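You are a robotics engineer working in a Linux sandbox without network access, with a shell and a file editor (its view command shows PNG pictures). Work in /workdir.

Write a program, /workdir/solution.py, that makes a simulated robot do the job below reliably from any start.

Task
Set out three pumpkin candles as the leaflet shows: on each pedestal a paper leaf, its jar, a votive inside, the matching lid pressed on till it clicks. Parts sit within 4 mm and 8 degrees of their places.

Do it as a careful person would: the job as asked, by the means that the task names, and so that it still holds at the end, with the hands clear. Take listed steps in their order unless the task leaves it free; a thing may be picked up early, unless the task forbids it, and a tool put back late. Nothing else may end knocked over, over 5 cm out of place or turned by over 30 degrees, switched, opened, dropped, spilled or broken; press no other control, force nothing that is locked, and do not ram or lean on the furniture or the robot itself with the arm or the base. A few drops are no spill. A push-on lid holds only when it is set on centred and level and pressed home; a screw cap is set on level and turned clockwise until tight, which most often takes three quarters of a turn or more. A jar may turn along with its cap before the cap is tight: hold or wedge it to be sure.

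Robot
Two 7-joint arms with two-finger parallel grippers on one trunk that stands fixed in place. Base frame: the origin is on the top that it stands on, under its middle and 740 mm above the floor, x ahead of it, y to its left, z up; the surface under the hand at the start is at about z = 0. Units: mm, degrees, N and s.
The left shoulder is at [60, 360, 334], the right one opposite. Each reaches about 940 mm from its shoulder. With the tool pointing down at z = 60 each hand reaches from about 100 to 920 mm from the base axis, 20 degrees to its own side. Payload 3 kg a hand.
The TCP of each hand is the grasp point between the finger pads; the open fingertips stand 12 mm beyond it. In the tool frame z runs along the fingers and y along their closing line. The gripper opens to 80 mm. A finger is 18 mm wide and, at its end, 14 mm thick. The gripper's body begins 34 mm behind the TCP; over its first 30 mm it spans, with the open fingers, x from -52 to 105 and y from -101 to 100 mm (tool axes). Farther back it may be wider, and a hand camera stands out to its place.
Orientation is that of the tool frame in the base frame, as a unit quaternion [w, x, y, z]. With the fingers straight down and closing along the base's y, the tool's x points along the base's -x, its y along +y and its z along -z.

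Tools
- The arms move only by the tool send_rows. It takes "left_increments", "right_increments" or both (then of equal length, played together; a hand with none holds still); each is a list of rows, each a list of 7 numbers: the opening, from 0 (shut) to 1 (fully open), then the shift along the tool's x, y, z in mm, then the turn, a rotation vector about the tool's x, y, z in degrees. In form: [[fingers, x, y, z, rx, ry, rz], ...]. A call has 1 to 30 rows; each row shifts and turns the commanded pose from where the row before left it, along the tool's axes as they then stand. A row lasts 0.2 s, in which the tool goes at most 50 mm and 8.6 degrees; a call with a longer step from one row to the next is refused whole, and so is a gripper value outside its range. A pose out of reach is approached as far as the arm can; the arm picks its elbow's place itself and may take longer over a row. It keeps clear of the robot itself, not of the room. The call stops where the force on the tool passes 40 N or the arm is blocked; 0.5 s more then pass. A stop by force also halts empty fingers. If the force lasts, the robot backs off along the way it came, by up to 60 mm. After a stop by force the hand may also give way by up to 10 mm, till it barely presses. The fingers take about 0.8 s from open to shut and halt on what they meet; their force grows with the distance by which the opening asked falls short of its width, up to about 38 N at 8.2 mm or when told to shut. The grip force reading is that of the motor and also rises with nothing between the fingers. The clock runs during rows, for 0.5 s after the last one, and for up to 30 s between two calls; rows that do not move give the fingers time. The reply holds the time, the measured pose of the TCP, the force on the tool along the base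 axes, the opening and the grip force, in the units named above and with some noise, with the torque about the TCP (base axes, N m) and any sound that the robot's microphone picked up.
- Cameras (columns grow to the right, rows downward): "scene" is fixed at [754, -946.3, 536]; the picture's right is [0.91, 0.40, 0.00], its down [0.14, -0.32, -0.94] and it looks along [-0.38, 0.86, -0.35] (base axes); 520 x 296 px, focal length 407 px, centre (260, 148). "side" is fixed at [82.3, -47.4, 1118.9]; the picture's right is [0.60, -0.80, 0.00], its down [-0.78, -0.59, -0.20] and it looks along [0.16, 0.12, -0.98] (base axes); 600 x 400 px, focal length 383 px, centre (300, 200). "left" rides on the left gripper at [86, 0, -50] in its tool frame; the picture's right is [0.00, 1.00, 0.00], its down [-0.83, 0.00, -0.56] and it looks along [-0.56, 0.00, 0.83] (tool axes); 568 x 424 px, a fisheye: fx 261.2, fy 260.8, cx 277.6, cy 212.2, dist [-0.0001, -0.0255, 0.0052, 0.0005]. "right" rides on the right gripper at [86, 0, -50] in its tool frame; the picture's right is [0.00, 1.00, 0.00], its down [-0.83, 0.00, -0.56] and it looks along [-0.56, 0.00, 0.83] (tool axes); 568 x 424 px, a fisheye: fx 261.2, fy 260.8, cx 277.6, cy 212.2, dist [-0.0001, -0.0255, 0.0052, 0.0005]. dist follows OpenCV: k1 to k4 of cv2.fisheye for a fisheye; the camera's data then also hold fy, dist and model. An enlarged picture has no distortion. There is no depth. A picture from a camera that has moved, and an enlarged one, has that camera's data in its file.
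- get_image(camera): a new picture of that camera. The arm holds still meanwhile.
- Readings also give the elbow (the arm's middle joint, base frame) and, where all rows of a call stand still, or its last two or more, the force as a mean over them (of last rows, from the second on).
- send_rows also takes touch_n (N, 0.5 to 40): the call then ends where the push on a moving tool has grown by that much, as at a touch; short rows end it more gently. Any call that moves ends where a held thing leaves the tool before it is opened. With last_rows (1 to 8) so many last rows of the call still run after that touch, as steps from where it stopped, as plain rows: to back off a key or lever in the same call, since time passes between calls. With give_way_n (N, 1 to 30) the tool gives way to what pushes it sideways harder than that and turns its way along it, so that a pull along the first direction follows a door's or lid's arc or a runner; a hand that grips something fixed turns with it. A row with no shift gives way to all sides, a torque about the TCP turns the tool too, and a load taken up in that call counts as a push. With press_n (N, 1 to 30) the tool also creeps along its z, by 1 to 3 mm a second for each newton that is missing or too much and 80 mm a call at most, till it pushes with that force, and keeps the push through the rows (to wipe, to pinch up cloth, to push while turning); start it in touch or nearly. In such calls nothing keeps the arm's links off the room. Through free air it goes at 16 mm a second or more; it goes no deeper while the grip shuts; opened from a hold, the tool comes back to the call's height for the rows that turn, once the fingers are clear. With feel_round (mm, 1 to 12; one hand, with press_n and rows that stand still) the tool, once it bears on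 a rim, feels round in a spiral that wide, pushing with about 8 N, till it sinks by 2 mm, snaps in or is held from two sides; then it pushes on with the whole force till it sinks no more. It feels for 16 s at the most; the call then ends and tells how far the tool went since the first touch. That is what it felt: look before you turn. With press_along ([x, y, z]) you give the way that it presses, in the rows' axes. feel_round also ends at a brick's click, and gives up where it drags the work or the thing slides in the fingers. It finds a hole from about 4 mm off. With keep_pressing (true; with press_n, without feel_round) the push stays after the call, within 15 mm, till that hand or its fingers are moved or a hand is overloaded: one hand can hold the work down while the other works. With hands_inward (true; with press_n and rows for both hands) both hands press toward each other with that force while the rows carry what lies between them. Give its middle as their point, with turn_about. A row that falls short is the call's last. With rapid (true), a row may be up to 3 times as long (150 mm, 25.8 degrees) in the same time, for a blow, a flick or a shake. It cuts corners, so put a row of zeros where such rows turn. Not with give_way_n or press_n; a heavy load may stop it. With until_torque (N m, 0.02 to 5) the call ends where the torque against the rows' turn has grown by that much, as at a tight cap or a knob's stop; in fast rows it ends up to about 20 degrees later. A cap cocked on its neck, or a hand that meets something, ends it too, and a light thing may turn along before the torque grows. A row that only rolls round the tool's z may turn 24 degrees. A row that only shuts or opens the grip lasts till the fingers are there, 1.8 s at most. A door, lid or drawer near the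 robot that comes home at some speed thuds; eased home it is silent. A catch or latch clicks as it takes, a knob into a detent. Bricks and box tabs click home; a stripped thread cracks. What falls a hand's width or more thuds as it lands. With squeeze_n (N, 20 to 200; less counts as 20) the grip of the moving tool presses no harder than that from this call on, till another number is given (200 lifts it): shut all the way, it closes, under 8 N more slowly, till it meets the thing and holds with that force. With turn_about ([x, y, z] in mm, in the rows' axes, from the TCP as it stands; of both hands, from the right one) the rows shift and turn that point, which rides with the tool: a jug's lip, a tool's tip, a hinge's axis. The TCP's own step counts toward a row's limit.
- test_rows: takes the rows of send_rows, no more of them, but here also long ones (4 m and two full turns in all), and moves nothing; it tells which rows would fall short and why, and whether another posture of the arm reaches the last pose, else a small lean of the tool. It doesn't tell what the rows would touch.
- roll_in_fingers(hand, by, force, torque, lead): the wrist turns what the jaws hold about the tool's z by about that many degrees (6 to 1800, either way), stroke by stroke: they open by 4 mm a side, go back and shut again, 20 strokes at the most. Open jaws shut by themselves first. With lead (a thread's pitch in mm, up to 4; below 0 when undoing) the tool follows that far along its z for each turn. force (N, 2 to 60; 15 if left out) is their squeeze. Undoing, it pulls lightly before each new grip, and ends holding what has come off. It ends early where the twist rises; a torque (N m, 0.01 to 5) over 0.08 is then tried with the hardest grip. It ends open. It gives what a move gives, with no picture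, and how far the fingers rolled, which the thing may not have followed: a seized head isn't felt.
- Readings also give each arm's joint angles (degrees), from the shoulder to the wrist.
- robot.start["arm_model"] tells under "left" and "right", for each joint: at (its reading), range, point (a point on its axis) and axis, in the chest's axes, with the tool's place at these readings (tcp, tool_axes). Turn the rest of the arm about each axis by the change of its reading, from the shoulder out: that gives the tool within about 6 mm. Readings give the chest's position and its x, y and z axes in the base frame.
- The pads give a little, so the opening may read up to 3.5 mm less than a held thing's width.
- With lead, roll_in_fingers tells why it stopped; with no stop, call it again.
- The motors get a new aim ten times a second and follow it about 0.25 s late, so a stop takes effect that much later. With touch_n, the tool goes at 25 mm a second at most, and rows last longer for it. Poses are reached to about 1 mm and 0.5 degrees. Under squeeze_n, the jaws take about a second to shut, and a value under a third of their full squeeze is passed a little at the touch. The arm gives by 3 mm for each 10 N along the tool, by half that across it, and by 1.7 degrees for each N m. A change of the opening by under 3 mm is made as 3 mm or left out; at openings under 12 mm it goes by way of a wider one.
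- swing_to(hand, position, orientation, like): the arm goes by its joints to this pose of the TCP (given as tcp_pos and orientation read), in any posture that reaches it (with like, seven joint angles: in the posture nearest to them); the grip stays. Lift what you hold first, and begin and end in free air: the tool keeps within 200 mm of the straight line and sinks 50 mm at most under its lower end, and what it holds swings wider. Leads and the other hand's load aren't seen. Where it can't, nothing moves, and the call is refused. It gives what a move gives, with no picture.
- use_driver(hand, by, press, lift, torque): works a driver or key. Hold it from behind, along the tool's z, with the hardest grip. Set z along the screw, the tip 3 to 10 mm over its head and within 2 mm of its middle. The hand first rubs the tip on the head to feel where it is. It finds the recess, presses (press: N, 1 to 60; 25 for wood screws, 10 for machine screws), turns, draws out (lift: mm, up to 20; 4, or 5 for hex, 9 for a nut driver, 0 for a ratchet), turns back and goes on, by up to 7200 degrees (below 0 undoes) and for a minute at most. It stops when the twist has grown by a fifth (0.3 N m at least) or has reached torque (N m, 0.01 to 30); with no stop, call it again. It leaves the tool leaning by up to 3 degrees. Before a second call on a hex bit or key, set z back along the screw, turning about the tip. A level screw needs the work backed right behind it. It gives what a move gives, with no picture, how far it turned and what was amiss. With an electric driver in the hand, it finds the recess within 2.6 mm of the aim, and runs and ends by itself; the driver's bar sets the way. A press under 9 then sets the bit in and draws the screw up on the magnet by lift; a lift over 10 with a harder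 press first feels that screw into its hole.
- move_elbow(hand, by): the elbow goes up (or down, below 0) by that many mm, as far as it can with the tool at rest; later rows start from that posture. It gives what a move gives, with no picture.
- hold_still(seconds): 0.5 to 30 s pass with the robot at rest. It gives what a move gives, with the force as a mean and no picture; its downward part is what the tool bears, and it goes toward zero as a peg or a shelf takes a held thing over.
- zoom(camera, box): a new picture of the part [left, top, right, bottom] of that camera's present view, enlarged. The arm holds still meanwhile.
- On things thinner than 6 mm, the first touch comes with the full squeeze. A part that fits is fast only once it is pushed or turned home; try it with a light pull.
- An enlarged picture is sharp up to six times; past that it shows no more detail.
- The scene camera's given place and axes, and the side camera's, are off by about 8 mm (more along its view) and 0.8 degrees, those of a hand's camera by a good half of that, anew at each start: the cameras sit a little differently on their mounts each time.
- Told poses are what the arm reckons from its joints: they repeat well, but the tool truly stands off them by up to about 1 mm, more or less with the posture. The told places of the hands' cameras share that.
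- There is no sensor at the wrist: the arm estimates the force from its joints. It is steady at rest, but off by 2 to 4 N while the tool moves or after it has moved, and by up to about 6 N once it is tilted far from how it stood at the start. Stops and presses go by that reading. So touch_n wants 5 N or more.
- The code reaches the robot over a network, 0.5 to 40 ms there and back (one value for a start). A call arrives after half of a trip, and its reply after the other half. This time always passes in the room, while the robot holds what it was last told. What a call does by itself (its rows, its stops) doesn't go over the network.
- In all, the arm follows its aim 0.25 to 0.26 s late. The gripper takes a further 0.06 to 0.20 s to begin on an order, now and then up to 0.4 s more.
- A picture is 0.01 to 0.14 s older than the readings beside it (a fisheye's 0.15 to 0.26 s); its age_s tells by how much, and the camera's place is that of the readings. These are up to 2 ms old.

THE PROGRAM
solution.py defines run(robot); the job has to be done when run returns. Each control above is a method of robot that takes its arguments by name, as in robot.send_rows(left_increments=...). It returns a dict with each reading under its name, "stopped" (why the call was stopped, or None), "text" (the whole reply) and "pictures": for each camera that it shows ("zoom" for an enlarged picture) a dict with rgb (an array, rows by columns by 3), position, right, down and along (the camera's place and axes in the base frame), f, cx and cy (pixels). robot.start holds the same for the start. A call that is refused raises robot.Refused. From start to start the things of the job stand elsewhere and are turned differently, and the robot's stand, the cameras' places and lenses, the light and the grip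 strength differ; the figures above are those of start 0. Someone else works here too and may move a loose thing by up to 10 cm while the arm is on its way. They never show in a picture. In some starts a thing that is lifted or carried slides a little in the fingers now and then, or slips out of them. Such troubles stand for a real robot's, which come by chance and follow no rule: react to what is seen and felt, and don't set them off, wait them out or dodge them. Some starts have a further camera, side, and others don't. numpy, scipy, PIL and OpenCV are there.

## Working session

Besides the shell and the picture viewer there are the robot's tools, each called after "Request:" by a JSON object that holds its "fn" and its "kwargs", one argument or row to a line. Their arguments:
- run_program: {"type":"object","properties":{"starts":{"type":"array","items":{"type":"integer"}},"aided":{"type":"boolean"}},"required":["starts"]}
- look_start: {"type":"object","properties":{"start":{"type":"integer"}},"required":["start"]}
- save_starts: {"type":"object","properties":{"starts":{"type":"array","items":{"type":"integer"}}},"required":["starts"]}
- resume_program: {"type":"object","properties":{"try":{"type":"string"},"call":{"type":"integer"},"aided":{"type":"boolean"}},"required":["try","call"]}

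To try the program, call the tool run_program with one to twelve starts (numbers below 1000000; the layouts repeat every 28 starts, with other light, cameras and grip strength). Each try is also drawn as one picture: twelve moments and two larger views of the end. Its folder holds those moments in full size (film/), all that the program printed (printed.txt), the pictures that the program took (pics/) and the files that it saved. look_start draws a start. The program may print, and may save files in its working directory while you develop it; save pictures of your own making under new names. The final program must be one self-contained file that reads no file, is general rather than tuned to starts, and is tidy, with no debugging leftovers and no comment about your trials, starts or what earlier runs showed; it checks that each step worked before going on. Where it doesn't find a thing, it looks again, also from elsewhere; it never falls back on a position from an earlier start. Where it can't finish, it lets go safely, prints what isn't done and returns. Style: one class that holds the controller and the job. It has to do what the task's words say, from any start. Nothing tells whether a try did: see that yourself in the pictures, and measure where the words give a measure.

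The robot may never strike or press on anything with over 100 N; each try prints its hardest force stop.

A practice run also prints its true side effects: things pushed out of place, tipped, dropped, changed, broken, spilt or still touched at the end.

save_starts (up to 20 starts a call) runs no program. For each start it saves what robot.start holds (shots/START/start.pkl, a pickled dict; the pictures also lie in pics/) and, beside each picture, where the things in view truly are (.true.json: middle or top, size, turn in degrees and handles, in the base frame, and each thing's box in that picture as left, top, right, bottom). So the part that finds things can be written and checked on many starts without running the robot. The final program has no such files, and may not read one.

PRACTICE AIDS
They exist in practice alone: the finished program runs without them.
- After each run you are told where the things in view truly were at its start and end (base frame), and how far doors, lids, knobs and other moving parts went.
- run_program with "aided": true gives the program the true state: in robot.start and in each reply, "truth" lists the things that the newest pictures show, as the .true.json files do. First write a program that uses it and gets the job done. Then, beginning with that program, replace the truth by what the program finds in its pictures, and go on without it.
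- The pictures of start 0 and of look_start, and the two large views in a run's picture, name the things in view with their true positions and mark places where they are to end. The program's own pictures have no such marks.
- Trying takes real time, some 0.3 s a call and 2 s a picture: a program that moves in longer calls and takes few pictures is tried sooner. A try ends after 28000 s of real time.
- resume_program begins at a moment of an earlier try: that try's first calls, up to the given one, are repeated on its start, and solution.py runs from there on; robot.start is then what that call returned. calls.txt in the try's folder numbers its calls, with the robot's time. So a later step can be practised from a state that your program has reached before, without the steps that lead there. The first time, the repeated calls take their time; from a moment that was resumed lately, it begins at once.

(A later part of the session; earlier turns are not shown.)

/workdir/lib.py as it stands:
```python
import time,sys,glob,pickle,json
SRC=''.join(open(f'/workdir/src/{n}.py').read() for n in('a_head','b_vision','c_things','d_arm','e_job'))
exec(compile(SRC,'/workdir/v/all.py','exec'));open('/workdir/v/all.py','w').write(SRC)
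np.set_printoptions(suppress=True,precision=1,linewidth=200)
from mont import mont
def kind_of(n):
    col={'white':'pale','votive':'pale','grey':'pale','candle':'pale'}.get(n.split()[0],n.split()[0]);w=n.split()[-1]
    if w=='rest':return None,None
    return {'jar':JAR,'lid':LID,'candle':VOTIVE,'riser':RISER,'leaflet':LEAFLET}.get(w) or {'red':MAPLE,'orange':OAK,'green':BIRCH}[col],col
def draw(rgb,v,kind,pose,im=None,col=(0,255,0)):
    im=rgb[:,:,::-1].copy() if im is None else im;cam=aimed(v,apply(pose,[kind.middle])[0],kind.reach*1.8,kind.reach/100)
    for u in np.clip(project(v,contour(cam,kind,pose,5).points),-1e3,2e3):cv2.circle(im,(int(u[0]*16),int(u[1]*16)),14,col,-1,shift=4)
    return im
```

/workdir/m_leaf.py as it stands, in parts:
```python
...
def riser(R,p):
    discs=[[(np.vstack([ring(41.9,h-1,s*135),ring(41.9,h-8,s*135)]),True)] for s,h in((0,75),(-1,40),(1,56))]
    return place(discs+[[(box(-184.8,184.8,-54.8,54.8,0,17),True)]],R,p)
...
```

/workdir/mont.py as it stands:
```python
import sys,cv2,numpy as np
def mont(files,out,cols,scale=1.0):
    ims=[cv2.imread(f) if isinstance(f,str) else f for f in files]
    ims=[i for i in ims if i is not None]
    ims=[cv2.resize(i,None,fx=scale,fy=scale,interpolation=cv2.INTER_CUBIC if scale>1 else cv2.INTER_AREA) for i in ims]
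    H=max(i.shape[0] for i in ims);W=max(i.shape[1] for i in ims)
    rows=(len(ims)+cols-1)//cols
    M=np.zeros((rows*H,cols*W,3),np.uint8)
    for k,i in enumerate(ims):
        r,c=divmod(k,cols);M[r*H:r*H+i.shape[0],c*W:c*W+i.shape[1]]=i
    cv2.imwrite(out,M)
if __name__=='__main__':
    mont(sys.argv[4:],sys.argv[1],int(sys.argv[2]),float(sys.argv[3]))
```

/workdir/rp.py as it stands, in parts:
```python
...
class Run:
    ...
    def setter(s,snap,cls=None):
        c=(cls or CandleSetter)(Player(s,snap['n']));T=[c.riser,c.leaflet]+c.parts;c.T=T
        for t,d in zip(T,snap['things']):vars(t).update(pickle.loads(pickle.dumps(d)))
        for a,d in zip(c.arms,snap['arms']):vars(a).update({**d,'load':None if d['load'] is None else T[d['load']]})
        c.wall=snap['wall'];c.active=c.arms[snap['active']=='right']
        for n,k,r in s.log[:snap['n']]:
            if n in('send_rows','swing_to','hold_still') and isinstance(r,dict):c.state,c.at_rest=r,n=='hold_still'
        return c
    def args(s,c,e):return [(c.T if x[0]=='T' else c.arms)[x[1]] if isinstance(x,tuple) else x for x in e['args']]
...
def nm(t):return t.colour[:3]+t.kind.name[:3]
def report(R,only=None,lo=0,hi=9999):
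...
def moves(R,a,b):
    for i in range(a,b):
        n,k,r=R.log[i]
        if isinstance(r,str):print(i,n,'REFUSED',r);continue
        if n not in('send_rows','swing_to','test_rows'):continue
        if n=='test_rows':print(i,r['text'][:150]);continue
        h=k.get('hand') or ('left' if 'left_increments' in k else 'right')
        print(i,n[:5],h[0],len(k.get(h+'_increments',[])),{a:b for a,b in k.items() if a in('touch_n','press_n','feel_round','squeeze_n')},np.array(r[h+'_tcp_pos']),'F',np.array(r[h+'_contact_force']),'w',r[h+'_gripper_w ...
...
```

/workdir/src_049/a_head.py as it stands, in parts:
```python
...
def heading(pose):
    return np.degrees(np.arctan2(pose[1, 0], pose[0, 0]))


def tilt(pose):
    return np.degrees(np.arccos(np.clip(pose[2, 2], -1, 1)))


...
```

```bash
cd /workdir && sed -n 1,470p src/e_job.py
```

```text
# ---------------------------------------------------------------- the controller and the job

class CandleSetter:
    """Finds the parts with the hands' cameras and moves them one by one, checking each step.
    One arm works at a time while the other is parked.  A step that goes wrong raises RuntimeError;
    the job then goes on from what is known to be done."""

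    SETBACKS = (RuntimeError, ValueError, IndexError, cv2.error)    # the others come of unusable pictures
    TRIES = 20                                       # for each part
    LIMITS = ((2.1, 4.5), (2.7, 6.0), (3.5, 7.5))    # mm and degrees by which a part may be seen to miss its
                                                     # place: at first, and as correcting it does not help

    def __init__(self, robot):
        self.robot, self.state = robot, robot.start
        self.random = np.random.default_rng(0)
        self.clicked, self.at_rest = False, False
        chest = shift(*robot.start['chest position'])
        chest[:3, :3] = np.transpose(robot.start['chest axes'])
        self.arms = [Record(name=name, sign=sign, lens=make_view(robot.start['pictures'][name]),
                            shoulder=chest @ shift(*robot.start['arm_model'][name]['point'][1]),
                            mount=np.eye(4), table=None, opening=80, aim=None, load=None, grip=None, trail=[])
                     for name, sign in (('left', -1), ('right', 1))]
        for arm in self.arms:
            arm.eye = inv(self.tool(arm)) @ arm.lens.told
        self.active = self.arms[0]
        self.wall = 540.0                       # until it is seen, it is taken to be close by the left arm
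        self.raised = []                        # places near which the table may not be bare
        self.unseen = np.ones(TOP.shape[:2])    # how likely a missing part is to lie at each place
        self.doubted = []                       # parts that are to be looked for at their places
        self.riser = Record(kind=RISER, colour='pale', pose=None, doubts=0)
        self.leaflet = Record(kind=LEAFLET, colour='pale', pose=None)
        stacks = [[(p.leaf, p.leaf_colour), (JAR, p.colour), (VOTIVE, 'pale'), (LID, p.colour)] for p in PLAN]
        self.parts = [Record(kind=stack[level][0], colour=stack[level][1], pedestal=pedestal, level=level,
                             hold=stack[level][0].hold, pose=None, mounted=False, done=False, staged=False,
                             fallen=False, tries=0, misses=0, daring=0, shunned=[])
                      for level in range(4) for pedestal, stack in zip(PLAN, stacks)]

    # ---- readings and moves

    def call(self, control, **arguments):
        try:
            reply = getattr(self.robot, control)(**arguments)
        except self.robot.Refused as refusal:
            raise RuntimeError(f'{control} was refused: {refusal}') from refusal
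        self.clicked |= 'snap' in str(reply.get('heard'))
        if control in ('send_rows', 'swing_to', 'hold_still'):
            self.state, self.at_rest = reply, control == 'hold_still'
        return reply

    def tool(self, arm):
        pose = shift(*self.state[f'{arm.name}_tcp_pos'])
        pose[:3, :3] = Rotation.from_quat(self.state[f'{arm.name}_orientation'], scalar_first=True).as_matrix()
        return pose

    def joints(self, arm):
        return np.array(self.state[f'{arm.name}_joint angles'])

    def width(self, arm):
        return self.state[f'{arm.name}_gripper_width']

    def off(self, arm, pose):
        """How far the tool is from a pose, in mm and degrees together."""
        return size(step_between(self.tool(arm), pose))

    def other(self, arm):
        return self.arms[arm is self.arms[0]]

    def rows(self, arm, poses, stride):
        """Rows that take the tool straight to each pose in turn."""
        rows, tool = [], self.tool(arm) if arm.aim is None else arm.aim
        for pose in poses:
            step = step_between(tool, pose)
            count = int(max(size(step[:3]) / stride, size(step[3:]) / 5)) + 1
            for k in range(count):
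                axes = nudged(tool, step * k / count)[:3, :3]
                rows.append([arm.opening / 80, *(step.reshape(2, 3) @ axes / count).ravel().tolist()])
            tool = pose
        return {f'{arm.name}_increments': rows}

    def glide(self, arm, poses, stride=20, **options):
        """Goes straight through the poses.  Tells whether something stopped the tool."""
        stopped = self.call('send_rows', **self.rows(arm, poses, stride), **options)['stopped']
        arm.aim = poses[-1] if not stopped and self.off(arm, poses[-1]) < 1.6 else None
        self.check_load(arm)
        return bool(stopped)

    def set_fingers(self, arm, opening, **options):
        arm.opening = opening
        self.call('send_rows', **{f'{arm.name}_increments': [[opening / 80] + [0] * 6]}, **options)

    def check_load(self, arm):
        part = arm.load
        if part and ('left the tool' in str(self.state['stopped']) or self.width(arm) < 0.55 * part.hold.width):
            self.doubt(part, self.tool(arm) @ inv(arm.grip))
            arm.load = None
            raise RuntimeError('it slipped out of the fingers')

    def swing(self, arm, posture):
        """Takes the arm to a posture by a route that keeps clear of everything."""
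        if np.abs(self.joints(arm) - posture).max() < 1:
            return
        balls = hand_balls(self.width(arm))
        if arm.load:
            balls = np.vstack([balls, carried(inv(arm.grip), arm.load.kind.balls)])
        unseen = 290 if self.leaflet.pose is None else 170 if self.riser.pose is None else 50
        solids = self.solids(arm, self.joints(self.other(arm))) + placed([TABLE], shift(z=unseen))
        trail = [self.joints(arm)]
        stations = route(arm, trail[0], posture, balls, solids, self.random)
        if stations is None:
            self.back_out(arm, trail)
        for start, end in zip(stations, stations[1:]):
            for step in np.linspace(start, end, int(np.abs(end - start)[:6].max() / 50) + 2)[1:]:
                if not self.hop(arm, trail[-1], step):
                    self.back_out(arm, trail)
                trail.append(step)
        arm.trail = trail

    def back_out(self, arm, trail):
        """Gives up a swing and goes back until the hand is in the open: along this trail of postures
        and, if the hand is empty, along that of the swing before."""
        back, arm.trail = (trail if arm.load else arm.trail + trail)[::-1], []
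        for later, earlier in zip([self.joints(arm)] + back, back):
            self.hop(arm, later, earlier)
            if self.tool(arm)[2, 3] > 300:
                break
        raise RuntimeError('the arm found no way there')

    def hop(self, arm, before, after):
        """One short move by the joints; by rows along the same way if that is refused.  Tells
        whether the tool got there."""
        pose = tool_pose(arm, after)
        turn = Rotation.from_matrix(pose[:3, :3]).as_quat(scalar_first=True)
        try:
            stopped = self.call('swing_to', hand=arm.name, position=pose[:3, 3].tolist(),
                                orientation=turn.tolist(), like=after.tolist())['stopped']
        except RuntimeError:
            ways = tool_pose(arm, np.linspace(before, after, 6)[1:])
            return all(not self.glide(arm, [way], 35) and self.off(arm, way) < 15 for way in ways)
        arm.aim = None if stopped else pose
        self.check_load(arm)
        return not stopped

    def park(self, arm):
        if self.off(arm, tool_pose(arm, PARKED)) > 10:
            self.swing(arm, PARKED)

    def travel(self, arm, posture):
        self.park(self.other(arm))
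        self.active = arm
        self.swing(arm, posture)

    # ---- the room

    def things(self):
        return [thing for thing in [self.riser, self.leaflet] + self.parts if thing.pose is not None]

    def structure(self):
        return POST + [solid for arm in self.arms for solid in placed(BASE, arm.shoulder)]

    def solids(self, arm, others_joints=PARKED, without=None):
        """All that the arm has to keep off."""
        frames = joint_frames(self.other(arm), others_joints)
        balls = np.vstack([link_balls(self.other(arm), frames, {**UPPER_ARM, **FOREARM}),
                           carried(frames[-1], np.array([(0, 0, -70, 112.0)]))])
        return ([TABLE, block((-2000, 2000), (self.wall, 2000), (-500, 2000))] + self.structure()
                + [column(x, y, radius + 20, z - radius, z + radius) for x, y, z, radius in balls]
                + [solid for thing in self.things() if thing is not without
                   for solid in placed(thing.kind.solids, thing.pose)])

    def on_table(self, points):
        """How far inside the table's edges these points are.  The leaflet stands at the far edge."""
        x, y = points[..., 0], points[..., 1]
        return np.min([x + 70, self.leaflet.pose[0, 3] + 140 - x, 650 - np.abs(self.wall - 660 - y)], 0)

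    def vacant(self, points):
        """Whether nothing that is known takes up these points."""
        solids = self.structure() + [s for thing in self.things() for s in placed(thing.kind.solids, thing.pose)]
        return np.min([distance(solid, points) for solid in solids], 0) > 0

    def stack(self, part):
        return [other for other in self.parts if other.pedestal is part.pedestal]

    def ready(self, part):
        """Whether all that goes under a part is in its place."""
        return all(below.done for below in self.stack(part)[:part.level])

    def goals(self, part):
        """The poses, all alike, in which a part is in its place.  A lid's stem points as in the
        leaflet, unless many tries have not got it on that way; a closed jar turns with its lid."""
        place, (_, jar, _, lid) = part.pedestal, self.stack(part)
        goal = self.riser.pose @ shift(place.x, 0, place.top)
        if part.level == 0:
            goal = goal @ spin(Z, place.turn) @ shift(place.beyond)
        elif part is jar:
            goal = goal @ shift(z=1)
        else:
            goal[:2, 3] = (jar.pose if jar.mounted else goal)[:2, 3]
            goal = goal @ shift(z=7 if part.kind is VOTIVE else 42)
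        if part is lid or part is jar and lid.mounted:
            return goal @ (JAR if part.tries > 6 else LID).turns
        return goal @ part.kind.turns

    def aims(self, part):
        """Where a part is set down: in its place, but a leaf that would touch an arm's base there
        is shifted and turned as little as keeps it off."""
        if part.level:
            return self.goals(part)
        x, y, yaw = lattice(np.linspace(-2.4, 2.4, 13), np.linspace(-2.4, 2.4, 13), range(-5, 6)).T
        poses = self.goals(part) @ shift(x, y) @ spin(Z, yaw)
        blades = apply(poses, part.kind.layers[-1][0])[..., :2]
        room = np.min([size(blades - arm.shoulder[:2, 3]) for arm in self.arms], (0, 2))
        return poses[[np.argmin((np.hypot(x, y) / 4) ** 4 + (yaw / 8) ** 4 + np.maximum(SKIRT - room, 0) / 4)]]

    def miss(self, part):
        """By how many mm and degrees a part is off its place."""
        step = step_between(nearest(self.goals(part), part.pose), part.pose)
        return size(step[:3]), tilt(part.pose) if part.kind is VOTIVE else size(step[3:])

    # ---- looking

    def snapshot(self, arm, target=None, radius=0):
        """A picture from the hand's camera, enlarged to a radius about the target if that fits in."""
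        if not self.at_rest:
            self.call('hold_still', seconds=0.5)
        tool, lens, picture = self.tool(arm), arm.lens, None
        if target is not None:
            lens.pose = tool @ arm.eye
            half = max(47, lens.f[0] * np.arctan2(radius, size(target - lens.pose[:3, 3])))
            if half < 150:
                u, v = np.clip(project(lens, target), half, np.array(lens.shape[::-1]) - half).tolist()
                box = [u - half, v - half, u + half, v + half]
                picture = self.call('zoom', camera=arm.name, box=[float(edge) for edge in box])['pictures']['zoom']
        if picture is None:
            picture = self.call('get_image', camera=arm.name)['pictures'][arm.name]
        view = make_view({**picture, 'position': (tool @ arm.eye)[:3, 3]}, arm.mount, arm.table)
        if arm.table is None:
            view.table = arm.table = table_colour(view)
        hide(view, hand_pieces(self.width(arm)), tool, 0.8)
        return view

    def view(self, arm, target=None, radius=0):
        """A picture of the table, with the robot left out."""
        view = self.snapshot(arm, target, radius)
        hide(view, bulk(self.structure()), np.eye(4), 0.6)
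        return view

    def hide_thing(self, view, thing, pose):
        hide(view, getattr(thing.kind, 'cover', sum(thing.kind.layers, [])), pose, 0.6)

    def view_of(self, arm, thing, pose, slack):
        """A picture of a thing that is expected at a pose, with what is in front of it left out."""
        middle = middle_of(thing.kind, pose)
        view = self.view(arm, middle, thing.kind.reach * 1.15 + slack)
        if arm.load and arm.load is not thing:
            self.hide_thing(view, arm.load, self.tool(arm) @ inv(arm.grip))
        for other in self.things():
            higher = other.pose[2, 3] - pose[2, 3]
            nearer = size(view.pose[:3, 3] - middle) - size(view.pose[:3, 3] - middle_of(other.kind, other.pose))
            if other is thing or higher < -20 or (higher < 20 and nearer < 0):
                continue
            if thing.kind is VOTIVE and other.kind is JAR and size(other.pose[:3, 3] - pose[:3, 3]) < 15:
                view.open *= filled(view, [polygon(view, ring(20, 47.4), other.pose)])
            else:
                self.hide_thing(view, other, other.pose)
        return view

    def find_at(self, arm, part, pose, slack, level=False):
        """The pose of a part that is expected near this one, or None if it is not there.  What may have
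        fallen is tried any way up; what the load hides is taken to be as expected."""
        middle = shift(*middle_of(part.kind, pose))
        guesses = middle @ spin(Z, np.array([0, -12, 12])) @ inv(middle) @ pose
        if part.fallen:
            guesses = np.vstack([guesses, ways_to_lie(part.kind, middle[:, 3], True)])
        view = self.view_of(arm, part, pose, slack)
        found = recognise(view, part.kind, part.colour, guesses, slack, level)
        if found.shown < 0.2:
            return pose if arm.load else None
        return nearest(found.pose @ part.kind.turns, pose) if proven(view, found) else None

    def refind(self, arm, part, slack, level=False):
        """Measures a part anew where it is thought to be."""
        pose = self.find_at(arm, part, part.pose, slack, level)
        if pose is None:
            self.doubt(part, part.pose)
            raise RuntimeError(f'the {self.describe(part)} is not where it was')
        part.pose = pose

    def see_riser(self, arm):
        """The riser's pose as it looks from here."""
        view = self.view_of(arm, self.riser, self.riser.pose, 100)
        found = fit([view], [colour_map(view, 'pale')], RISER, self.riser.pose, (4, 4, 0, 0, 0, 1.5), (6, 4, 3, 2, 1.5))
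        if found.quality < 0.3 or size(step_between(self.riser.pose, found.pose)) > 4.5:
            self.riser.doubts += 1
            raise RuntimeError('the riser is not where it was')
        self.riser.doubts = 0
        return found.pose

    def scan(self, arm, slope):
        """Looks for all missing parts from where the arm stands."""
        wide = self.view(arm)
        for thing in self.things():
            self.hide_thing(wide, thing, thing.pose)
        near = size(TOP[..., :2] - wide.pose[:2, 3]) < slope * wide.pose[2, 3]
        self.unseen *= 1 - 0.8 * near * sample(wide, wide.open, TOP)
        for colour in COLOURS:
            alike = [part for part in self.parts if part.colour == colour]
            kinds = {id(part.kind): part.kind for part in alike}.values()
            for spot in blobs(wide, colour, near & (self.on_table(TOP) > 35))[:10]:
                missing = [part for part in alike if part.pose is None and not part.done]
                if not missing or sample(wide, wide.open, spot[None, None]) < 0.5:
                    continue
                close, fallen = self.view(arm, spot, 100), any(part.fallen for part in missing)
                found = max((recognise(close, kind, colour, ways_to_lie(kind, spot, fallen), 26) for kind in kinds),
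                            key=lambda result: result.evidence + 40 * any(part.kind is result.kind for part in missing))
                part = next((part for part in missing if part.kind is found.kind), None)
                if (part and found.quality > 0.45 and found.shown > 0.5 and proven(close, found)
                        and self.vacant(apply(found.pose, [part.kind.middle]))[0]
                        and colour_of(close, part.kind, found.pose) == colour):
                    part.pose = found.pose
                    self.hide_thing(wide, part, part.pose)

    def go_and_see(self, arms, target, poses, extra=0):
        """Takes one of the arms to the easiest of these tool poses from which its camera has a
        free view of the target, and returns that arm."""
        choices = []
        for arm in arms:
            sight = np.linspace((poses @ arm.eye)[:, :3, 3], target, 12)[:-3]
            blocked = np.any([distance(solid, sight) < 5 for solid in self.solids(arm)], (0, 1))
            cost, begin = assess(arm, poses[:, None], self.width(arm), self.solids(arm) + placed([TABLE], shift(z=70)))
            cost += extra + 6 * blocked + size(begin - self.joints(arm)) / 150 + (arm is not self.active)
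            choices.append((cost.min(), begin[cost.argmin()], arm))
        cost, posture, arm = min(choices, key=lambda choice: choice[0])
        if np.isinf(cost):
            raise RuntimeError('no place to look from')
        self.travel(arm, posture)
        return arm

    def find_large(self, thing, views, poses):
        """Finds the riser or the leaflet, among these poses, in views over the table."""
        kind, hues = thing.kind, [colour_map(view, 'pale') for view in views]
        guesses = locate(views, kind, thing.colour, poses) @ spin(Z, np.array([0, 180] if kind is RISER else [0]))
        found = max((fit(views, hues, kind, guess, (20, 20, 0, 0, 0, 8), (24, 18, 14, 10, 8, 6)) for guess in guesses),
                    key=lambda result: result.evidence)
        if found.quality < 0.15:
            raise RuntimeError(f'the {kind.name} was not found')
        thing.pose = found.pose

    def find_fixtures(self, posture):
        """Finds the wall, the leaflet and the riser from above, with both cameras."""
        views = []
        for arm in self.arms:
            self.travel(arm, posture)
            views.append(self.view(arm))
        self.wall = table_edge(views[0]) + 10
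        x, y, yaw = lattice(range(440, 800, 14), range(-500, 600, 14), range(-130, -45, 5)).T
        self.find_large(self.leaflet, views, shift(x, y) @ spin(Z, yaw))
        for view in views:
            self.hide_thing(view, self.leaflet, self.leaflet.pose)
        x, y, yaw = lattice(range(100, 660, 16), range(-520, 620, 16), range(0, 180, 6)).T
        self.find_large(self.riser, views, shift(x, y) @ spin(Z, yaw))

    def calibrate(self, arm):
        """Measures the riser, and how the camera sits on the hand, from three unlike sides.  The
        finger pads in the same pictures tie the camera to the tool."""
        views, stood = [], []
        targets = apply(self.riser.pose, lattice((-50, 0, 50), [0], [40]))
        for away in (320, 210, 210):
            poses = np.vstack([lookouts(target, away, (-5, 15, 30)) for target in targets])
            apart = [size(step_between(poses, earlier)[:, 3:]) for earlier in stood] or [0]
            self.go_and_see([arm], targets[1], poses, -np.minimum(np.min(apart, 0), 130) / 30)
            stood.append(self.tool(arm))
            views.append(self.view_of(arm, self.riser, self.riser.pose, 300))
        hues = [colour_map(view, 'pale') for view in views]
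        found = max((fit(views, hues, RISER, guess, (10, 10, 0.3, 0, 0, 3), (16, 12, 9, 6, 4, 3, 2, 2, 1.5),
                         mount_spread=(4, 4, 5, 0.5, 0.5, 0.5))
                     for guess in self.riser.pose @ spin(Z, np.array([0, 180]))), key=lambda result: result.evidence)
        if found.quality < 0.35:
            raise RuntimeError('the riser was not seen clearly')
        anchors = []
        for view, hue, tool in zip(views, hues, stood):
            view.pose = view.told @ found.mount
            anchors.append((Record(**{**vars(view), 'open': np.ones_like(hue)}), hue, pads(self.width(arm)), tool))
        found = fit(views, hues, RISER, found.pose, (3, 3, 0.3, 0, 0, 1), (3, 2, 2, 1.5, 1.5),
                    mount_spread=(2, 2, 2, 0.3, 0.3, 0.3), anchors=anchors)
        self.riser.pose, arm.mount = found.pose, found.mount

    def survey(self, posture):
        """Finds what can be seen from above, with the arms in this posture."""
        for arm in self.arms:
            tool = self.tool(arm)
            self.glide(arm, [shift(z=max(420 - tool[2, 3], 0)) @ tool], 40)
        self.find_fixtures(posture)
        for arm in self.arms[::-1]:
            self.calibrate(arm)
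            self.travel(arm, posture)
            self.scan(arm, 0.9)

    def follow_riser(self):
        """Finds the riser anew; what stands on it has gone with it."""
        before, self.riser.doubts = self.riser.pose, 0
        self.find_fixtures(SURVEYING)
        for part in self.parts:
            if part.pose is not None and part.pose[2, 3] > 30:
                part.pose = nearest(self.riser.pose @ spin(Z, np.array([0, 180])), before) @ inv(before) @ part.pose
        for arm in self.arms:
            self.calibrate(arm)

    def lose(self, part, pose):
        """Notes that a part is no longer where it was."""
        part.pose, part.mounted, part.done, part.fallen = None, False, False, True
        self.unseen = np.maximum(self.unseen, 0.15 + np.exp(-(size(TOP[..., :2] - pose[:2, 3]) / 150) ** 2))

    def doubt(self, part, pose):
        """Notes that a part has gone amiss at a pose.  If that is by its place, it may well be there."""
        goal = self.goals(part)[0]
        if not part.mounted:
            if not self.ready(part) or size(pose[:2, 3] - goal[:2, 3]) > 60 or pose[2, 3] < 30:
                return self.lose(part, pose)
            part.pose, part.fallen = goal, False
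        self.doubted = [other for other in self.doubted if other is not part] + [part]

    def seek(self, parts, looks):
        """Looks for missing parts, each time at the place where they most likely have gone unseen."""
        for _ in range(looks):
            if all(part.pose is not None for part in parts):
                return
            hope = blurred(self.unseen * self.vacant(TOP + [0, 0, 10]) * (self.on_table(TOP) > 60), 12)
            target = TOP.reshape(-1, 3)[hope.argmax()] + [0, 0, 20]
            self.unseen *= 1 - 0.5 * (size(TOP - target) < 100)
            poses = np.vstack([lookouts(target, away, (5, 20, 34)) for away in (330, 450)])
            self.scan(self.go_and_see(self.arms, target, poses), 1.1)

    # ---- planning

    def release_poses(self, part, targets, grips):
        """Where the tool lets go of a part.  The fingers do not fit into a jar: they take a votive
        down until they are just above the rim."""
        tools = targets @ grips
        if part.kind is VOTIVE and targets[..., 2, 3].min() > 20:
            tips = apply(grips, [(-9, 0, 12), (9, 0, 12)])[..., 2].min(-1)
            tools = shift(z=np.maximum(44 - tips, 0)) @ tools
        return tools

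    def reach(self, arm, part, contacts, grips=None):
        """The cost of gripping a part at each of these tool poses, and the posture to begin from.
        With the grips given, the part goes along on the way up or down."""
        ways = approach(contacts)
        load = None if grips is None else carried(ways @ inv(grips)[..., None, :, :], part.kind.balls)
        cost, begin = assess(arm, ways, part.hold.opening, self.solids(arm, without=part), load, part.daring)
        for other, contact, penalty in part.shunned:
            if other is arm:
                apart = size(step_between(contacts, contact))
                cost += np.where(apart < 8, penalty, 6.0 * (apart < 25))
        return cost, begin

    def dead_end(self, part, where='it'):
        """No grip is left: the hand may from now on be asked nearer to the robot, which has the
        last word on keeping clear of itself."""
        part.daring = min(part.daring + 9, 45)
        raise RuntimeError(f'no grip reaches {where}')

    def spots(self, part, rest):
        """Poses at open spots of the table for a part that lies as rest does, and their costs."""
        points = lattice(range(160, 680, 40), range(-540, 640, 40), [20]) + [*self.random.uniform(-20, 20, 2), 0]
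        solids = self.solids(self.active, without=part)[1:]
        room = np.min([distance(solid, points) for solid in solids], 0) - part.kind.reach
        cost = np.maximum(1 - room / 110, 0) * 3 + np.maximum(25 - room, 0) / 2
        cost[(room < 5) | (self.on_table(points) < 120)] = np.inf
        for place in self.raised:
            cost += 4 * np.maximum(1 - size(points - place) / 300, 0)
```

```bash
cd /workdir && sed -n 470,940p src/e_job.py
```

```text
            cost += 4 * np.maximum(1 - size(points - place) / 300, 0)
        cost += size(points[:, :2] - [400, 0]) / 250 + self.random.uniform(0, 0.5, len(points))
        best = [k for k in np.argsort(cost)[:16] if np.isfinite(cost[k])]
        if not best:
            raise RuntimeError('no free spot on the table')
        middle = middle_of(part.kind, rest)
        turned = all_round(shift(*-middle[:2]) @ rest, 30)
        return (shift(*points[best, :2].T)[:, None] @ turned).reshape(-1, 4, 4), np.repeat(cost[best], len(turned))

    def boxed_in(self, part, before):
        """Whether hardly a grip will reach a part once the parts before it are in their places."""
        poses = [other.pose for other in before]
        for other in before:
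            other.pose = self.goals(other)[0]
        grips = part.hold.grips
        costs = [self.reach(arm, part, part.pose @ grips, grips)[0] for arm in self.arms]
        for other, pose in zip(before, poses):
            other.pose = pose
        return np.isfinite(costs).sum() < 3

    def choices(self, part, grips):
        """Each arm with each of a set of grips, and what it costs to take and to leave a part so."""
        period = 360 / len(self.goals(part))
        alike = (grips.stance[:, None] == grips.stance) & ((grips.yaw[:, None] - grips.yaw) % period == 0)
        contacts, releases = part.pose @ grips.grips, self.release_poses(part, self.aims(part)[0], grips.grips)
        steep = np.where(np.abs(contacts[:, 2, 1]) > 0.35, np.inf, 3 * (1 + contacts[:, 2, 2]))
        for arm in self.arms:
            takes, begin = self.reach(arm, part, contacts, grips.grips)
            leaves = np.where(alike, self.reach(arm, part, releases, grips.grips)[0], np.inf).min(1)
            for grip, posture, take, leave in zip(grips.grips, begin, takes + steep + grips.cost, leaves + grips.cost):
                yield Record(arm=arm, grip=grip, posture=posture, take=take, leave=leave, spots=None)

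    def plan(self, part, aside=False):
        """Chooses the arm and the grip for a part.  If no good grip serves both where it lies and at
        its place, it is first set down at a spot from which one does.  None if no grip reaches it."""
        choices = []
        for grips in part.hold.sets:
            choices += self.choices(part, grips)
            takers = sorted((c for c in choices if np.isfinite(c.take)), key=lambda c: c.take)
            leavers = sorted((c for c in choices if np.isfinite(c.leave)), key=lambda c: c.leave)
            if takers and leavers and max(takers[0].take, leavers[0].leave) < 12:
                break
        if not leavers:
            self.dead_end(part, 'its place')
        if not takers:
            return None
        direct = min(takers, key=lambda c: c.take + c.leave + 0.3 * (c.arm is not self.active))
        good = direct.take + direct.leave < takers[0].take + leavers[0].leave + (20 if part.staged else 7)
        if good and not aside:
            return direct
        spots, cost = self.spots(part, np.eye(4))
        onward = np.min([c.leave + self.reach(c.arm, part, spots @ c.grip, c.grip)[0] for c in leavers[:30:6]], 0)
        for choice in takers[:12]:
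            if np.isfinite(self.reach(choice.arm, part, spots @ choice.grip, choice.grip)[0] + onward).any():
                choice.spots = spots, cost + onward
                return choice
        if np.isfinite(direct.leave) and not aside:
            return direct
        takers[0].spots = self.spots(part, part.pose)
        return takers[0]

    def plan_rescue(self, part, hold):
        """Chooses the arm and one of these grips for a fallen part.  It is set down in the open,
        turned as far upright as the table lets the hand, or as it lies if that is not far enough."""
        part.hold = hold
        (edges, cost), choices = self.spots(part, hold.edge), []
        for arm, grip in product(self.arms, hold.grips):
            grips = part.kind.turns @ grip
            takes, begin = self.reach(arm, part, part.pose @ grips, grips)
            if np.isfinite(takes.min()):
                leave, k = self.reach(arm, part, edges @ grip, grip)[0].min(), takes.argmin()
                choices.append(Record(arm=arm, grip=grips[k], posture=begin[k], cost=takes[k] + min(leave, 25),
                                      spots=(edges @ inv(part.kind.turns[k]), cost) if np.isfinite(leave) else None))
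        choice = min(choices, key=lambda c: c.cost, default=None)
        if choice and not choice.spots:
            choice.spots = self.spots(part, part.pose)
        return choice

    def way_out(self, part):
        """A short slide after which a grip reaches a leaf.  It shuns the way up the leaf's slope,
        where the leaf rest would be pushed along."""
        steps = np.vstack([ring(length, 0, count=12) for length in (30, 45, 60)])
        poses, coarse = shift(*steps.T) @ part.pose, part.hold.sets[0]
        takes = [min((self.reach(arm, part, pose @ coarse.grips, coarse.grips)[0] + coarse.cost).min()
                     for arm in self.arms) for pose in poses]
        room = gaps(carried(poses, part.kind.balls), self.solids(self.active, without=part)[1:]).min(1)
        cost = np.minimum(takes, 60) + size(steps) / 5 + np.maximum(-steps @ part.pose[:3, 2], 0) - np.minimum(room, 5)
        return shift(*steps[np.argmin(cost + self.random.uniform(0, part.tries, len(steps)))])

    # ---- handling

    def passable(self, arm, part, contact):
        """Whether the way down to a pose of contact is clear of the things and of the robot itself."""
        way = approach(contact)
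        if gaps(carried(way, hand_balls(part.hold.opening)), self.solids(arm, without=part)).min() < -2.5:
            return False
        return 'every row is in reach' in self.call('test_rows', **self.rows(arm, [way[2], contact], 20))['text']

    def approved(self, arm, part, contact):
        """Whether the robot itself knows a posture for a pose of contact, asked before the arm sets off."""
        tool = self.tool(arm)
        row = [part.hold.opening / 80, *(step_between(tool, contact).reshape(2, 3) @ tool[:3, :3]).ravel()]
        reply = self.call('test_rows', **{f'{arm.name}_increments': [[float(value) for value in row]]})
        return 'no clear posture' not in reply['text']

    def descend(self, arm, part, *contacts):
        """Brings the tool to just above the first of these poses of contact to which the way is
        clear.  Returns that pose and the way back up."""
        for contact in contacts:
            if not self.passable(arm, part, contact):
                continue
            way, above = approach(contact), shift(z=7) @ contact
            met = self.glide(arm, [way[2]], touch_n=12) or self.glide(arm, [above], touch_n=8)
            if not met and self.off(arm, above) < 5:
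                return contact, [way[2], way[0]]
            self.glide(arm, [way[1], way[0]])
            if met:
                part.shunned.append((arm, contact, 12))
                self.raised.append(contact[:3, 3])
                raise RuntimeError('the hand met something on its way down')
        part.shunned.append((arm, contacts[0], np.inf))
        raise RuntimeError('the way down is not clear')

    @contextmanager
    def trying(self, arm, part, contact):
        """A pose of contact is shunned from now on if what is tried for it fails."""
        part.shunned.append((arm, contact, 12))
        yield
        part.shunned.pop()

    def hover(self, arm, part, grip, posture):
        """Takes the open hand over a part and finds the part again from there."""
        self.park(self.other(arm))
        self.set_fingers(arm, part.hold.opening)
        expected = part.pose
        with self.trying(arm, part, expected @ grip):
            self.travel(arm, posture)
            self.refind(arm, part, 14, part.mounted)
        if size(step_between(expected, part.pose)) > 20:
            raise RuntimeError('it lies otherwise than it seemed')

    def drag(self, part):
        """Slides a leaf whose stalk no grip reaches into the open, under the fingertips."""
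        slide, contacts, choices = self.way_out(part), shift(z=4) @ part.pose @ FINGERTIPS, []
        for arm in self.arms:
            cost, begin = self.reach(arm, part, contacts, FINGERTIPS)
            cost += self.reach(arm, part, slide @ contacts, FINGERTIPS)[0]
            cost += gaps(carried(FINGERTIPS, hand_balls(part.hold.opening)), part.kind.solids[-1:])[:, 0] < 5
            choices += [Record(cost=cost[k], posture=begin[k], touch=FINGERTIPS[k], contact=contacts[k], arm=arm)
                        for k in np.flatnonzero(np.isfinite(cost))]
        if not choices:
            self.dead_end(part)
        choices.sort(key=lambda c: c.cost)
        self.park(self.active)
        choice = next((c for c in choices[:12] if self.approved(c.arm, part, c.contact)), choices[0])
        arm, touch = choice.arm, choice.touch
        self.hover(arm, part, touch, choice.posture)
        self.descend(arm, part, shift(z=4) @ part.pose @ touch)
        self.glide(arm, [shift(z=-12) @ part.pose @ touch], 3, touch_n=6)
        self.glide(arm, [slide @ self.tool(arm)], 5, press_n=7, press_along=self.downward(arm))
        self.glide(arm, approach(self.tool(arm))[2::-2])
        part.pose = shift(*slide[:3, 3] / 2) @ part.pose
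        self.refind(arm, part, 35)

    def grasp(self, arm, part, grip, posture):
        """Closes the fingers on a part, a little off their middle if there is no other room, and
        returns the way up."""
        hold = part.hold
        self.hover(arm, part, grip, posture)
        contact = part.pose @ grip
        sideways = unit(np.cross(contact[:3, Y], [0, 0, 1]))
        contact, way_up = self.descend(arm, part, *(shift(*sideways * mm) @ contact for mm in (0, 4, -4)))
        self.glide(arm, [contact], 4, touch_n=8)
        self.set_fingers(arm, 0, squeeze_n=hold.squeeze)
        if abs(self.width(arm) - hold.width) > 2 + 0.12 * hold.width:
            part.shunned.append((arm, contact, 6))
            self.set_fingers(arm, hold.opening)
            self.glide(arm, way_up)
            raise RuntimeError('the fingers did not close on it')
        short = inv(contact) @ self.tool(arm)
        short[1, 3] = 0    # the closing fingers have centred the part
        arm.load, arm.grip = part, inv(part.pose) @ contact @ short
        return way_up

    def let_go(self, arm, pose, way_up):
        part, arm.load = arm.load, None
        part.pose = pose
        self.set_fingers(arm, part.hold.opening)
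        self.glide(arm, way_up)

    def pick(self, arm, part, grip, posture):
        way_up = self.grasp(arm, part, grip, posture)
        part.pose, part.mounted, part.done, part.fallen = None, False, False, False
        self.glide(arm, way_up)

    def nudge(self, part):
        """Corrects a part that sits nearly right by a short move, in which the arm's own errors
        cancel.  A closed jar may be moved by its lid; a leaf that carries a jar is slid."""
        riders = [other for other in self.stack(part)[part.level:] if other.mounted]
        step = step_between(part.pose, nearest(self.aims(part), part.pose)) * [1, 1, 0, 0, 0, 1]
        correction, choices = nudged(part.pose, step.clip(-40, 40)) @ inv(part.pose), []
        for fine, arm, handle in product((0, 1), self.arms, riders if part.level else [part]):
            if fine and min(choice[0] for choice in choices) < 12:
                break
            grips = handle.hold.sets[fine]
            cost, begin = self.reach(arm, handle, handle.pose @ grips.grips)
            cost += self.reach(arm, handle, correction @ handle.pose @ grips.grips)[0] + grips.cost
            choices.append((cost.min(), begin[cost.argmin()], grips.grips[cost.argmin()], arm, handle))
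        cost, posture, grip, arm, handle = min(choices, key=lambda choice: choice[0])
        if np.isinf(cost):
            self.dead_end(part)
        way_up = self.grasp(arm, handle, grip, posture)
        for rider in riders:
            rider.pose = correction @ rider.pose
        contact, lift = handle.pose @ arm.grip, shift(z=2 if part.level or len(riders) == 1 else 0)
        self.glide(arm, [lift @ self.tool(arm), lift @ contact, contact], 2, touch_n=10)
        self.let_go(arm, handle.pose, [correction @ pose for pose in way_up])
        self.judge(part)

    def measure_grip(self, arm):
        """Measures how the load sits in the fingers, in which it may have slid.  Tells whether
        nothing is amiss with it, as far as the hand does not hide it."""
        kind, grip = arm.load.kind, arm.grip
        view = self.snapshot(arm, middle_of(kind, self.tool(arm) @ inv(grip)), kind.reach * 1.15 + 8)
        tool, hue = self.tool(arm), colour_map(view, arm.load.colour)

        def refine(pose):
            return fit([view], [hue], kind, pose, (2, 1, 2) + (arm.load.hold.play,) * 3, (3, 2, 1.5, 1, 1), tool)

        found = refine(tool @ inv(grip))
        hidden = found.shown < 0.25
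        fits = [found] + [refine(shift(z=-drop) @ tool @ spin(Y, angle) @ inv(grip))
                          for drop, angle in lattice((0, -3, 3, 6), (0, -8, 8))[1:] if not hidden]
        if kind.name == 'leaf':
            hanging = locate([view], kind, arm.load.colour, tool @ sagged(grip))
            if sample(view, hue * view.open, apply(hanging, kind.inside)[None]).mean() > 0.3:
                fits.append(fit([view], [hue], kind, hanging, (5, 2, 5, 12, 12, 12), kind.reaches, tool))
        slid = max(fits, key=lambda result: result.evidence)
        if slid.shown > 0.25 and slid.quality > (0.7 if hidden else found.quality + 0.15):
            found = slid
        elif hidden:
            return True
        if found.quality > 0.5:
            arm.grip = inv(found.pose) @ tool
        return found.quality > 0.35

    def measure_support(self, arm, part):
        """Looks at what the part is to be set on or into, and returns where to aim from here.
        The load hides much of the riser, so that this look at it counts only half."""
        if part.level >= 2:
            self.refind(arm, self.stack(part)[1], 8)
            return self.aims(part)
        seat = shift(part.pedestal.x)
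        return shift(*step_between(self.riser.pose @ seat, self.see_riser(arm) @ seat)[:2] / 2) @ self.aims(part)

    def downward(self, arm):
        return (-self.tool(arm)[2, :3]).tolist()

    def press(self, arm):
        """Presses a lid straight down until it clicks.  If it does not while it is held, it is left
        to settle level, and pressed with the fingertips on its dome."""
        arm.aim = None
        for opening, force in ((0, 18), (19, 18), (19, 26)):
            if not self.clicked and opening != arm.opening:
                self.set_fingers(arm, opening)
            if not self.clicked:
                still = {f'{arm.name}_increments': [[opening / 80] + [0] * 6] * 8}
                self.call('send_rows', **still, press_n=force, press_along=self.downward(arm))

    def place(self, arm, spots=None):
        """Sets the load in its place, or down at the best of these spots with their costs."""
        part = arm.load
        targets, extra = spots or (self.aims(part), 0)
        releases = self.release_poses(part, targets, arm.grip)
        cost, begin = self.reach(arm, part, releases, arm.grip)
        best = np.argmin(cost + extra + size(begin - self.joints(arm)) / 300)
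        if np.isinf(cost[best]):
            raise RuntimeError('it cannot be set down from this grip')
        with self.trying(arm, part, releases[best]):
            self.travel(arm, begin[best])
        target, planned = targets[best], arm.grip
        if not self.measure_grip(arm) and spots is None:
            raise RuntimeError('it is not held as it should be')
        if size(step_between(planned, arm.grip)) > 18:
            raise RuntimeError('it has slid in the fingers')
        if spots is None:
            with self.trying(arm, part, releases[best]):
                target = self.measure_support(arm, part)[best]
        contact, way_up = self.descend(arm, part, self.release_poses(part, target, arm.grip))
        last = 1 if part.level == 0 else 0 if part.kind is VOTIVE and spots is None else -4
        self.glide(arm, [shift(z=last) @ contact], 2, touch_n=6)
        if part.kind is LID and spots is None:
            self.press(arm)
        self.let_go(arm, target, way_up)
        if spots is None:
            self.check(part)
        elif part.hold is not part.kind.hold:
            self.lose(part, target)
        else:
            part.staged = True
            self.refind(arm, part, 10)

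    def put_down(self, arm, spots):
        """Sets the load down where it is meant to go or, failing that, somewhere on the table: level
        if the grip allows, else on its edge."""
        part = arm.load
        for attempt, lean in enumerate((0, 0, 0, 0, 0, 18, 18, 36, 36)):
            try:
                if attempt > 2 or not (spots or self.ready(part)):
                    spots = self.spots(part, grounded(part.kind, spin(Y, lean)))
                return self.place(arm, spots)
            except self.SETBACKS as setback:
                if not arm.load:
                    raise
                print(f'{self.describe(part)}: {setback}')
        tool = self.tool(arm)
        self.glide(arm, [shift(z=-tool[2, 3]) @ tool], touch_n=6)
        self.let_go(arm, None, [tool])
        self.lose(part, tool)

    def inspect(self, parts):
        """Measures parts of one pedestal from straight above, against the riser.  What is not made
        out is looked for again from other sides."""
        middle = middle_of(parts[0].kind, parts[0].pose)
        poses, extra = lookouts(middle, 240, (27, 34, 41)), 0
        for slack in (10, 25, 45):
            arm = self.go_and_see(self.arms, middle, poses, extra)
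            extra += 20 * (size(step_between(poses, self.tool(arm))[:, 3:]) < 70)
            correction = self.riser.pose @ inv(self.see_riser(arm))
            for part in parts:
                pose = self.find_at(arm, part, part.pose, slack, level=True)
                if pose is not None:
                    part.pose, parts = correction @ pose, [other for other in parts if other is not part]
            if not parts:
                return
        self.lose(parts[0], parts[0].pose)
        raise RuntimeError(f'the {self.describe(parts[0])} is not on its pedestal')

    def judge(self, part):
        """Measures the leaf and the jar on a pedestal where this part has been moved.  A closed jar
        is where its lid is."""
        leaf, jar, _, lid = self.stack(part)
        self.inspect([other for other in (lid if lid.mounted else jar, leaf) if other.mounted])
        if lid.mounted:
            jar.pose = nearest(jar.pose @ JAR.turns, lid.pose)
            jar.pose[:2, 3] = lid.pose[:2, 3]
        for other in (leaf, jar):
            if other.mounted:
                off, turned = self.miss(other)
                limits = self.LIMITS[min(other.misses // 2 + other.done, 2)]
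                other.done = off < limits[0] and turned < limits[1]
                if not other.done:
                    other.misses += 1
                    print(f'{self.describe(other)}: it sits {off:.1f} mm and {turned:.0f} degrees off')

    def check(self, part):
        """Checks a part that has just been set in its place.  A votive that is seen in its jar goes
        with the jar from then on."""
        votive = self.stack(part)[2]
        if part is votive:
            self.inspect([part])
            part.done, part.pose = True, None
            return
        if part.kind is LID and not self.clicked:
            self.inspect([part])
            raise RuntimeError('it did not click')
        part.mounted, part.done = True, part.kind is LID
        self.judge(part)
        if part.kind is JAR and votive.done:
            votive.pose = self.goals(votive)[0]
            self.check(votive)

    # ---- the job

    def describe(self, part):
        colour = {'pale': 'white'}.get(part.colour, part.colour)
        if part.kind is VOTIVE:
            return 'votive for the ' + self.describe(self.stack(part)[1])
        return f'{colour} {part.kind.name}'

    def next_part(self):
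        """All leaves come first, then the jars, the votives and the lids."""
        due = [part for part in self.parts if not part.done and part.tries < self.TRIES and self.ready(part)]
        return min(due, key=lambda part: (part.level, part.tries // 3), default=None)

    def advance(self, part, aside=False):
        """Takes a part one move nearer to its place, or only aside to an open spot."""
        self.seek([other for other in self.parts if other is part or other.fallen], 4)
        if part.pose is None:
            part.fallen = True
            raise RuntimeError('it was not found')
        _, jar, _, lid = self.stack(part)
        if part.kind is VOTIVE and self.miss(part)[0] < 10:
            return self.check(part)
        if part.mounted and (max(self.miss(part)) < 15 or lid.mounted):
            return self.nudge(part)
        if part.level == 0 and jar.mounted:
            part, aside = jar, True
        part.hold = part.kind.hold
        choice = self.plan(part, aside) if tilt(part.pose) < 110 else None
        for hold in part.kind.rescues if tilt(part.pose) > 60 else ():
            choice = choice or self.plan_rescue(part, hold)
        if choice:
            self.pick(choice.arm, part, choice.grip, choice.posture)
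            self.put_down(choice.arm, choice.spots)
        elif part.level == 0:
            self.drag(part)
        else:
            self.make_room(part, aside)
            self.dead_end(part)

    def make_room(self, part, aside):
        """Moves a loose neighbour away from a part that no grip reaches, and looks at that anew."""
        near = [other for other in self.parts if other is not part and other.pose is not None and not other.mounted
                and size(other.pose[:3, 3] - part.pose[:3, 3]) < 130]
        if near and not aside:
            self.advance(near[part.tries % len(near)], True)
        self.lose(part, part.pose)
        self.seek([part], 4)

    def attempt(self, name, step, *arguments):
        try:
            step(*arguments)
        except self.SETBACKS as setback:
            print(f'{name}: {setback}')
            return False
        return True

    def try_part(self, part, aside=False):
        """One try at a part, which ends with empty hands and with no doubt left."""
        self.clicked = False
        self.attempt(self.describe(part), self.advance, part, aside)
        if self.active.load:
            self.attempt(self.describe(part), self.put_down, self.active, None)
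        while self.doubted:
            other = self.doubted.pop()
            self.attempt(self.describe(other), self.judge if other.mounted else self.check, other)

    def prepare(self):
        """Finds all parts, and sets aside those that would be out of reach when their turn comes."""
        self.attempt('survey', self.seek, self.parts, 10)
        self.raised = [leaf.pose[:3, 3] for leaf in self.parts[:3] if leaf.pose is not None]
        for number, part in enumerate(self.parts):
            for _ in range(4):
                if part.level and (part.fallen or part.pose is not None and self.boxed_in(part, self.parts[:number])):
                    self.try_part(part, aside=True)

    def work(self):
        """Goes on until each part is done or has had its tries."""
        while part := self.next_part():
            if self.riser.doubts > 1:
                self.attempt('riser', self.follow_riser)
            part.tries += 1
            self.try_part(part)

    def run(self):
        postures_above = SURVEYING + np.outer([0, -20, 20, -35], np.eye(7)[0])
        if any(self.attempt('survey', self.survey, posture) for posture in postures_above):
            self.prepare()
            self.work()
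            for lid in self.parts[-3:]:
                if lid.mounted:
                    self.attempt('last look', self.judge, lid)
            self.work()
            self.attempt('parking', self.park, self.active)
        undone = [self.describe(part) for part in self.parts if not part.done]
        print('Not done: ' + ', '.join(undone) if undone else 'All three candles are set out.')


def run(robot):
    CandleSetter(robot).run()
```

```bash
cd /workdir && cat runs/049_start2041*/printed.txt; python -c "
from rp import *
R=Run('runs/049_start2041')
print(len(R.log))
report(R,lo=300)
" 2>&1 | tail -120
```

```text
orange jar: it sits 1.8 mm and 8 degrees off
orange lid: it slipped out of the fingers
orange lid: it lies otherwise than it seemed
orange lid: it did not click
orange lid: it did not click
orange lid: it slipped out of the fingers
orange lid: it did not click
orange lid: it lies otherwise than it seemed
orange jar: it sits 16.0 mm and 179 degrees off
orange jar: it sits 0.5 mm and 139 degrees off
orange jar: it sits 0.6 mm and 99 degrees off
orange jar: it sits 1.0 mm and 59 degrees off
orange jar: it sits 0.6 mm and 19 degrees off
All three candles are set out.
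642
 300 find_at   r palvot no truth
 309 measure_g r palvot no truth | blind no truth 
 310 find_at   r orajar no truth
 319 see_riser r riser  no truth
--
 320 find_at   r palvot no truth
 325 find_at   r palvot no truth
 335 measure_g r palvot no truth | blind no truth 
 336 find_at   r blujar no truth
 345 see_riser r riser  no truth
--
 346 find_at   r palvot no truth
 351 find_at   r pallid no truth
 361 measure_g r pallid no truth | blind no truth 
 362 find_at   r paljar no truth
 373 see_riser r riser  no truth
 374 find_at   r pallid no truth
--
 375 find_at   r redlea no truth
 383 find_at   l oralid no truth
     !! it slipped out of the fingers
--
 394 scan      l oralid no truth
--
 398 find_at   l oralid no truth
     !! it lies otherwise than it seemed
 405 find_at   r oralid no truth
 416 measure_g r oralid no truth | blind no truth 
 417 find_at   r orajar no truth
 430 see_riser r riser  no truth
--
 431 find_at   r oralid no truth
     !! it did not click
 438 find_at   r blulid no truth
 449 measure_g r blulid no truth | blind no truth 
 450 find_at   r blujar no truth
 460 see_riser r riser  no truth
 461 find_at   r blulid no truth
--
 462 find_at   r oralea no truth
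 467 find_at   r oralid no truth
 476 measure_g r oralid no truth | blind no truth 
 477 find_at   r orajar no truth
 490 see_riser r riser  no truth
--
 491 find_at   r oralid no truth
     !! it did not click
 495 find_at   r oralid no truth
     !! it slipped out of the fingers
 504 see_riser r riser  no truth
--
 505 find_at   r oralid no truth
--
 509 find_at   r oralid no truth
     !! it lies otherwise than it seemed
 513 find_at   r oralid no truth
 522 measure_g r oralid no truth | blind no truth 
 523 find_at   r orajar no truth
 533 see_riser r riser  no truth
 534 find_at   r oralid no truth
 535 find_at   r grelea no truth
 539 find_at   r oralid no truth
 550 see_riser r riser  no truth
 551 find_at   r oralid no truth
 552 find_at   r grelea no truth
 558 find_at   l oralid no truth
 569 see_riser l riser  no truth
 570 find_at   l oralid no truth
 571 find_at   l grelea no truth
 578 find_at   r oralid no truth
 589 see_riser r riser  no truth
 590 find_at   r oralid no truth
 591 find_at   r grelea no truth
 595 find_at   r oralid no truth
 606 see_riser r riser  no truth
 607 find_at   r oralid no truth
 608 find_at   r grelea no truth
 612 find_at   r oralid no truth
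 623 see_riser r riser  no truth
 624 find_at   r oralid no truth
 625 find_at   r grelea no truth
 628 see_riser r riser  no truth
 629 find_at   r pallid no truth
 630 find_at   r redlea no truth
 633 see_riser r riser  no truth
 634 find_at   r oralid no truth
 635 find_at   r grelea no truth
 638 see_riser r riser  no truth
 639 find_at   r blulid no truth
 640 find_at   r oralea no truth
```

```bash
cd /workdir && cat lib.py | head -60; cat > /tmp/a.py <<'EOF'
from rp import *
R=Run('runs/049_start2041')
ims=[]
for e in sorted(R.events,key=lambda e:(e['after']['n'],-e['before']['n'])):
    i=e['after']['n']
    if i<380 or e['name'] not in('find_at',):continue
    c=R.setter(e['after']);a=R.args(c,e)
    if a[1].colour!='orange' or a[1].kind.name=='leaf':continue
    p=e.get('result')
    rel=None if p is None else inv(c.riser.pose)@p
    print(i,nm(a[1]),'tries',a[1].tries,None if p is None else (rel[:3,3].round(1),round(heading(rel),1),round(tilt(p),1)))
moves(R,383,396);moves(R,405,432);moves(R,467,536)
EOF
PYTHONPATH=. python /tmp/a.py
```

```text
import time,sys,glob,pickle,json
SRC=''.join(open(f'/workdir/src/{n}.py').read() for n in('a_head','b_vision','c_things','d_arm','e_job'))
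exec(compile(SRC,'/workdir/v/all.py','exec'));open('/workdir/v/all.py','w').write(SRC)
np.set_printoptions(suppress=True,precision=1,linewidth=200)
from mont import mont
def kind_of(n):
    col={'white':'pale','votive':'pale','grey':'pale','candle':'pale'}.get(n.split()[0],n.split()[0]);w=n.split()[-1]
    if w=='rest':return None,None
    return {'jar':JAR,'lid':LID,'candle':VOTIVE,'riser':RISER,'leaflet':LEAFLET}.get(w) or {'red':MAPLE,'orange':OAK,'green':BIRCH}[col],col
def draw(rgb,v,kind,pose,im=None,col=(0,255,0)):
    im=rgb[:,:,::-1].copy() if im is None else im;cam=aimed(v,apply(pose,[kind.middle])[0],kind.reach*1.8,kind.reach/100)
    for u in np.clip(project(v,contour(cam,kind,pose,5).points),-1e3,2e3):cv2.circle(im,(int(u[0]*16),int(u[1]*16)),14,col,-1,shift=4)
    return imTraceback (most recent call last):
  File "/tmp/a.py", line 1, in <module>
    from rp import *
  File "/workdir/rp.py", line 2, in <module>
    from lib import *
  File "/workdir/lib.py", line 3, in <module>
    exec(compile(SRC,'/workdir/v/all.py','exec'));open('/workdir/v/all.py','w').write(SRC)
    ~~~~^^^^^^^^^^^^^^^^^^^^^^^^^^^^^^^^^^^^^^^^^
  File "/workdir/v/all.py", line 9, in <module>
    import cv2
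ModuleNotFoundError: No module named 'cv2'
```

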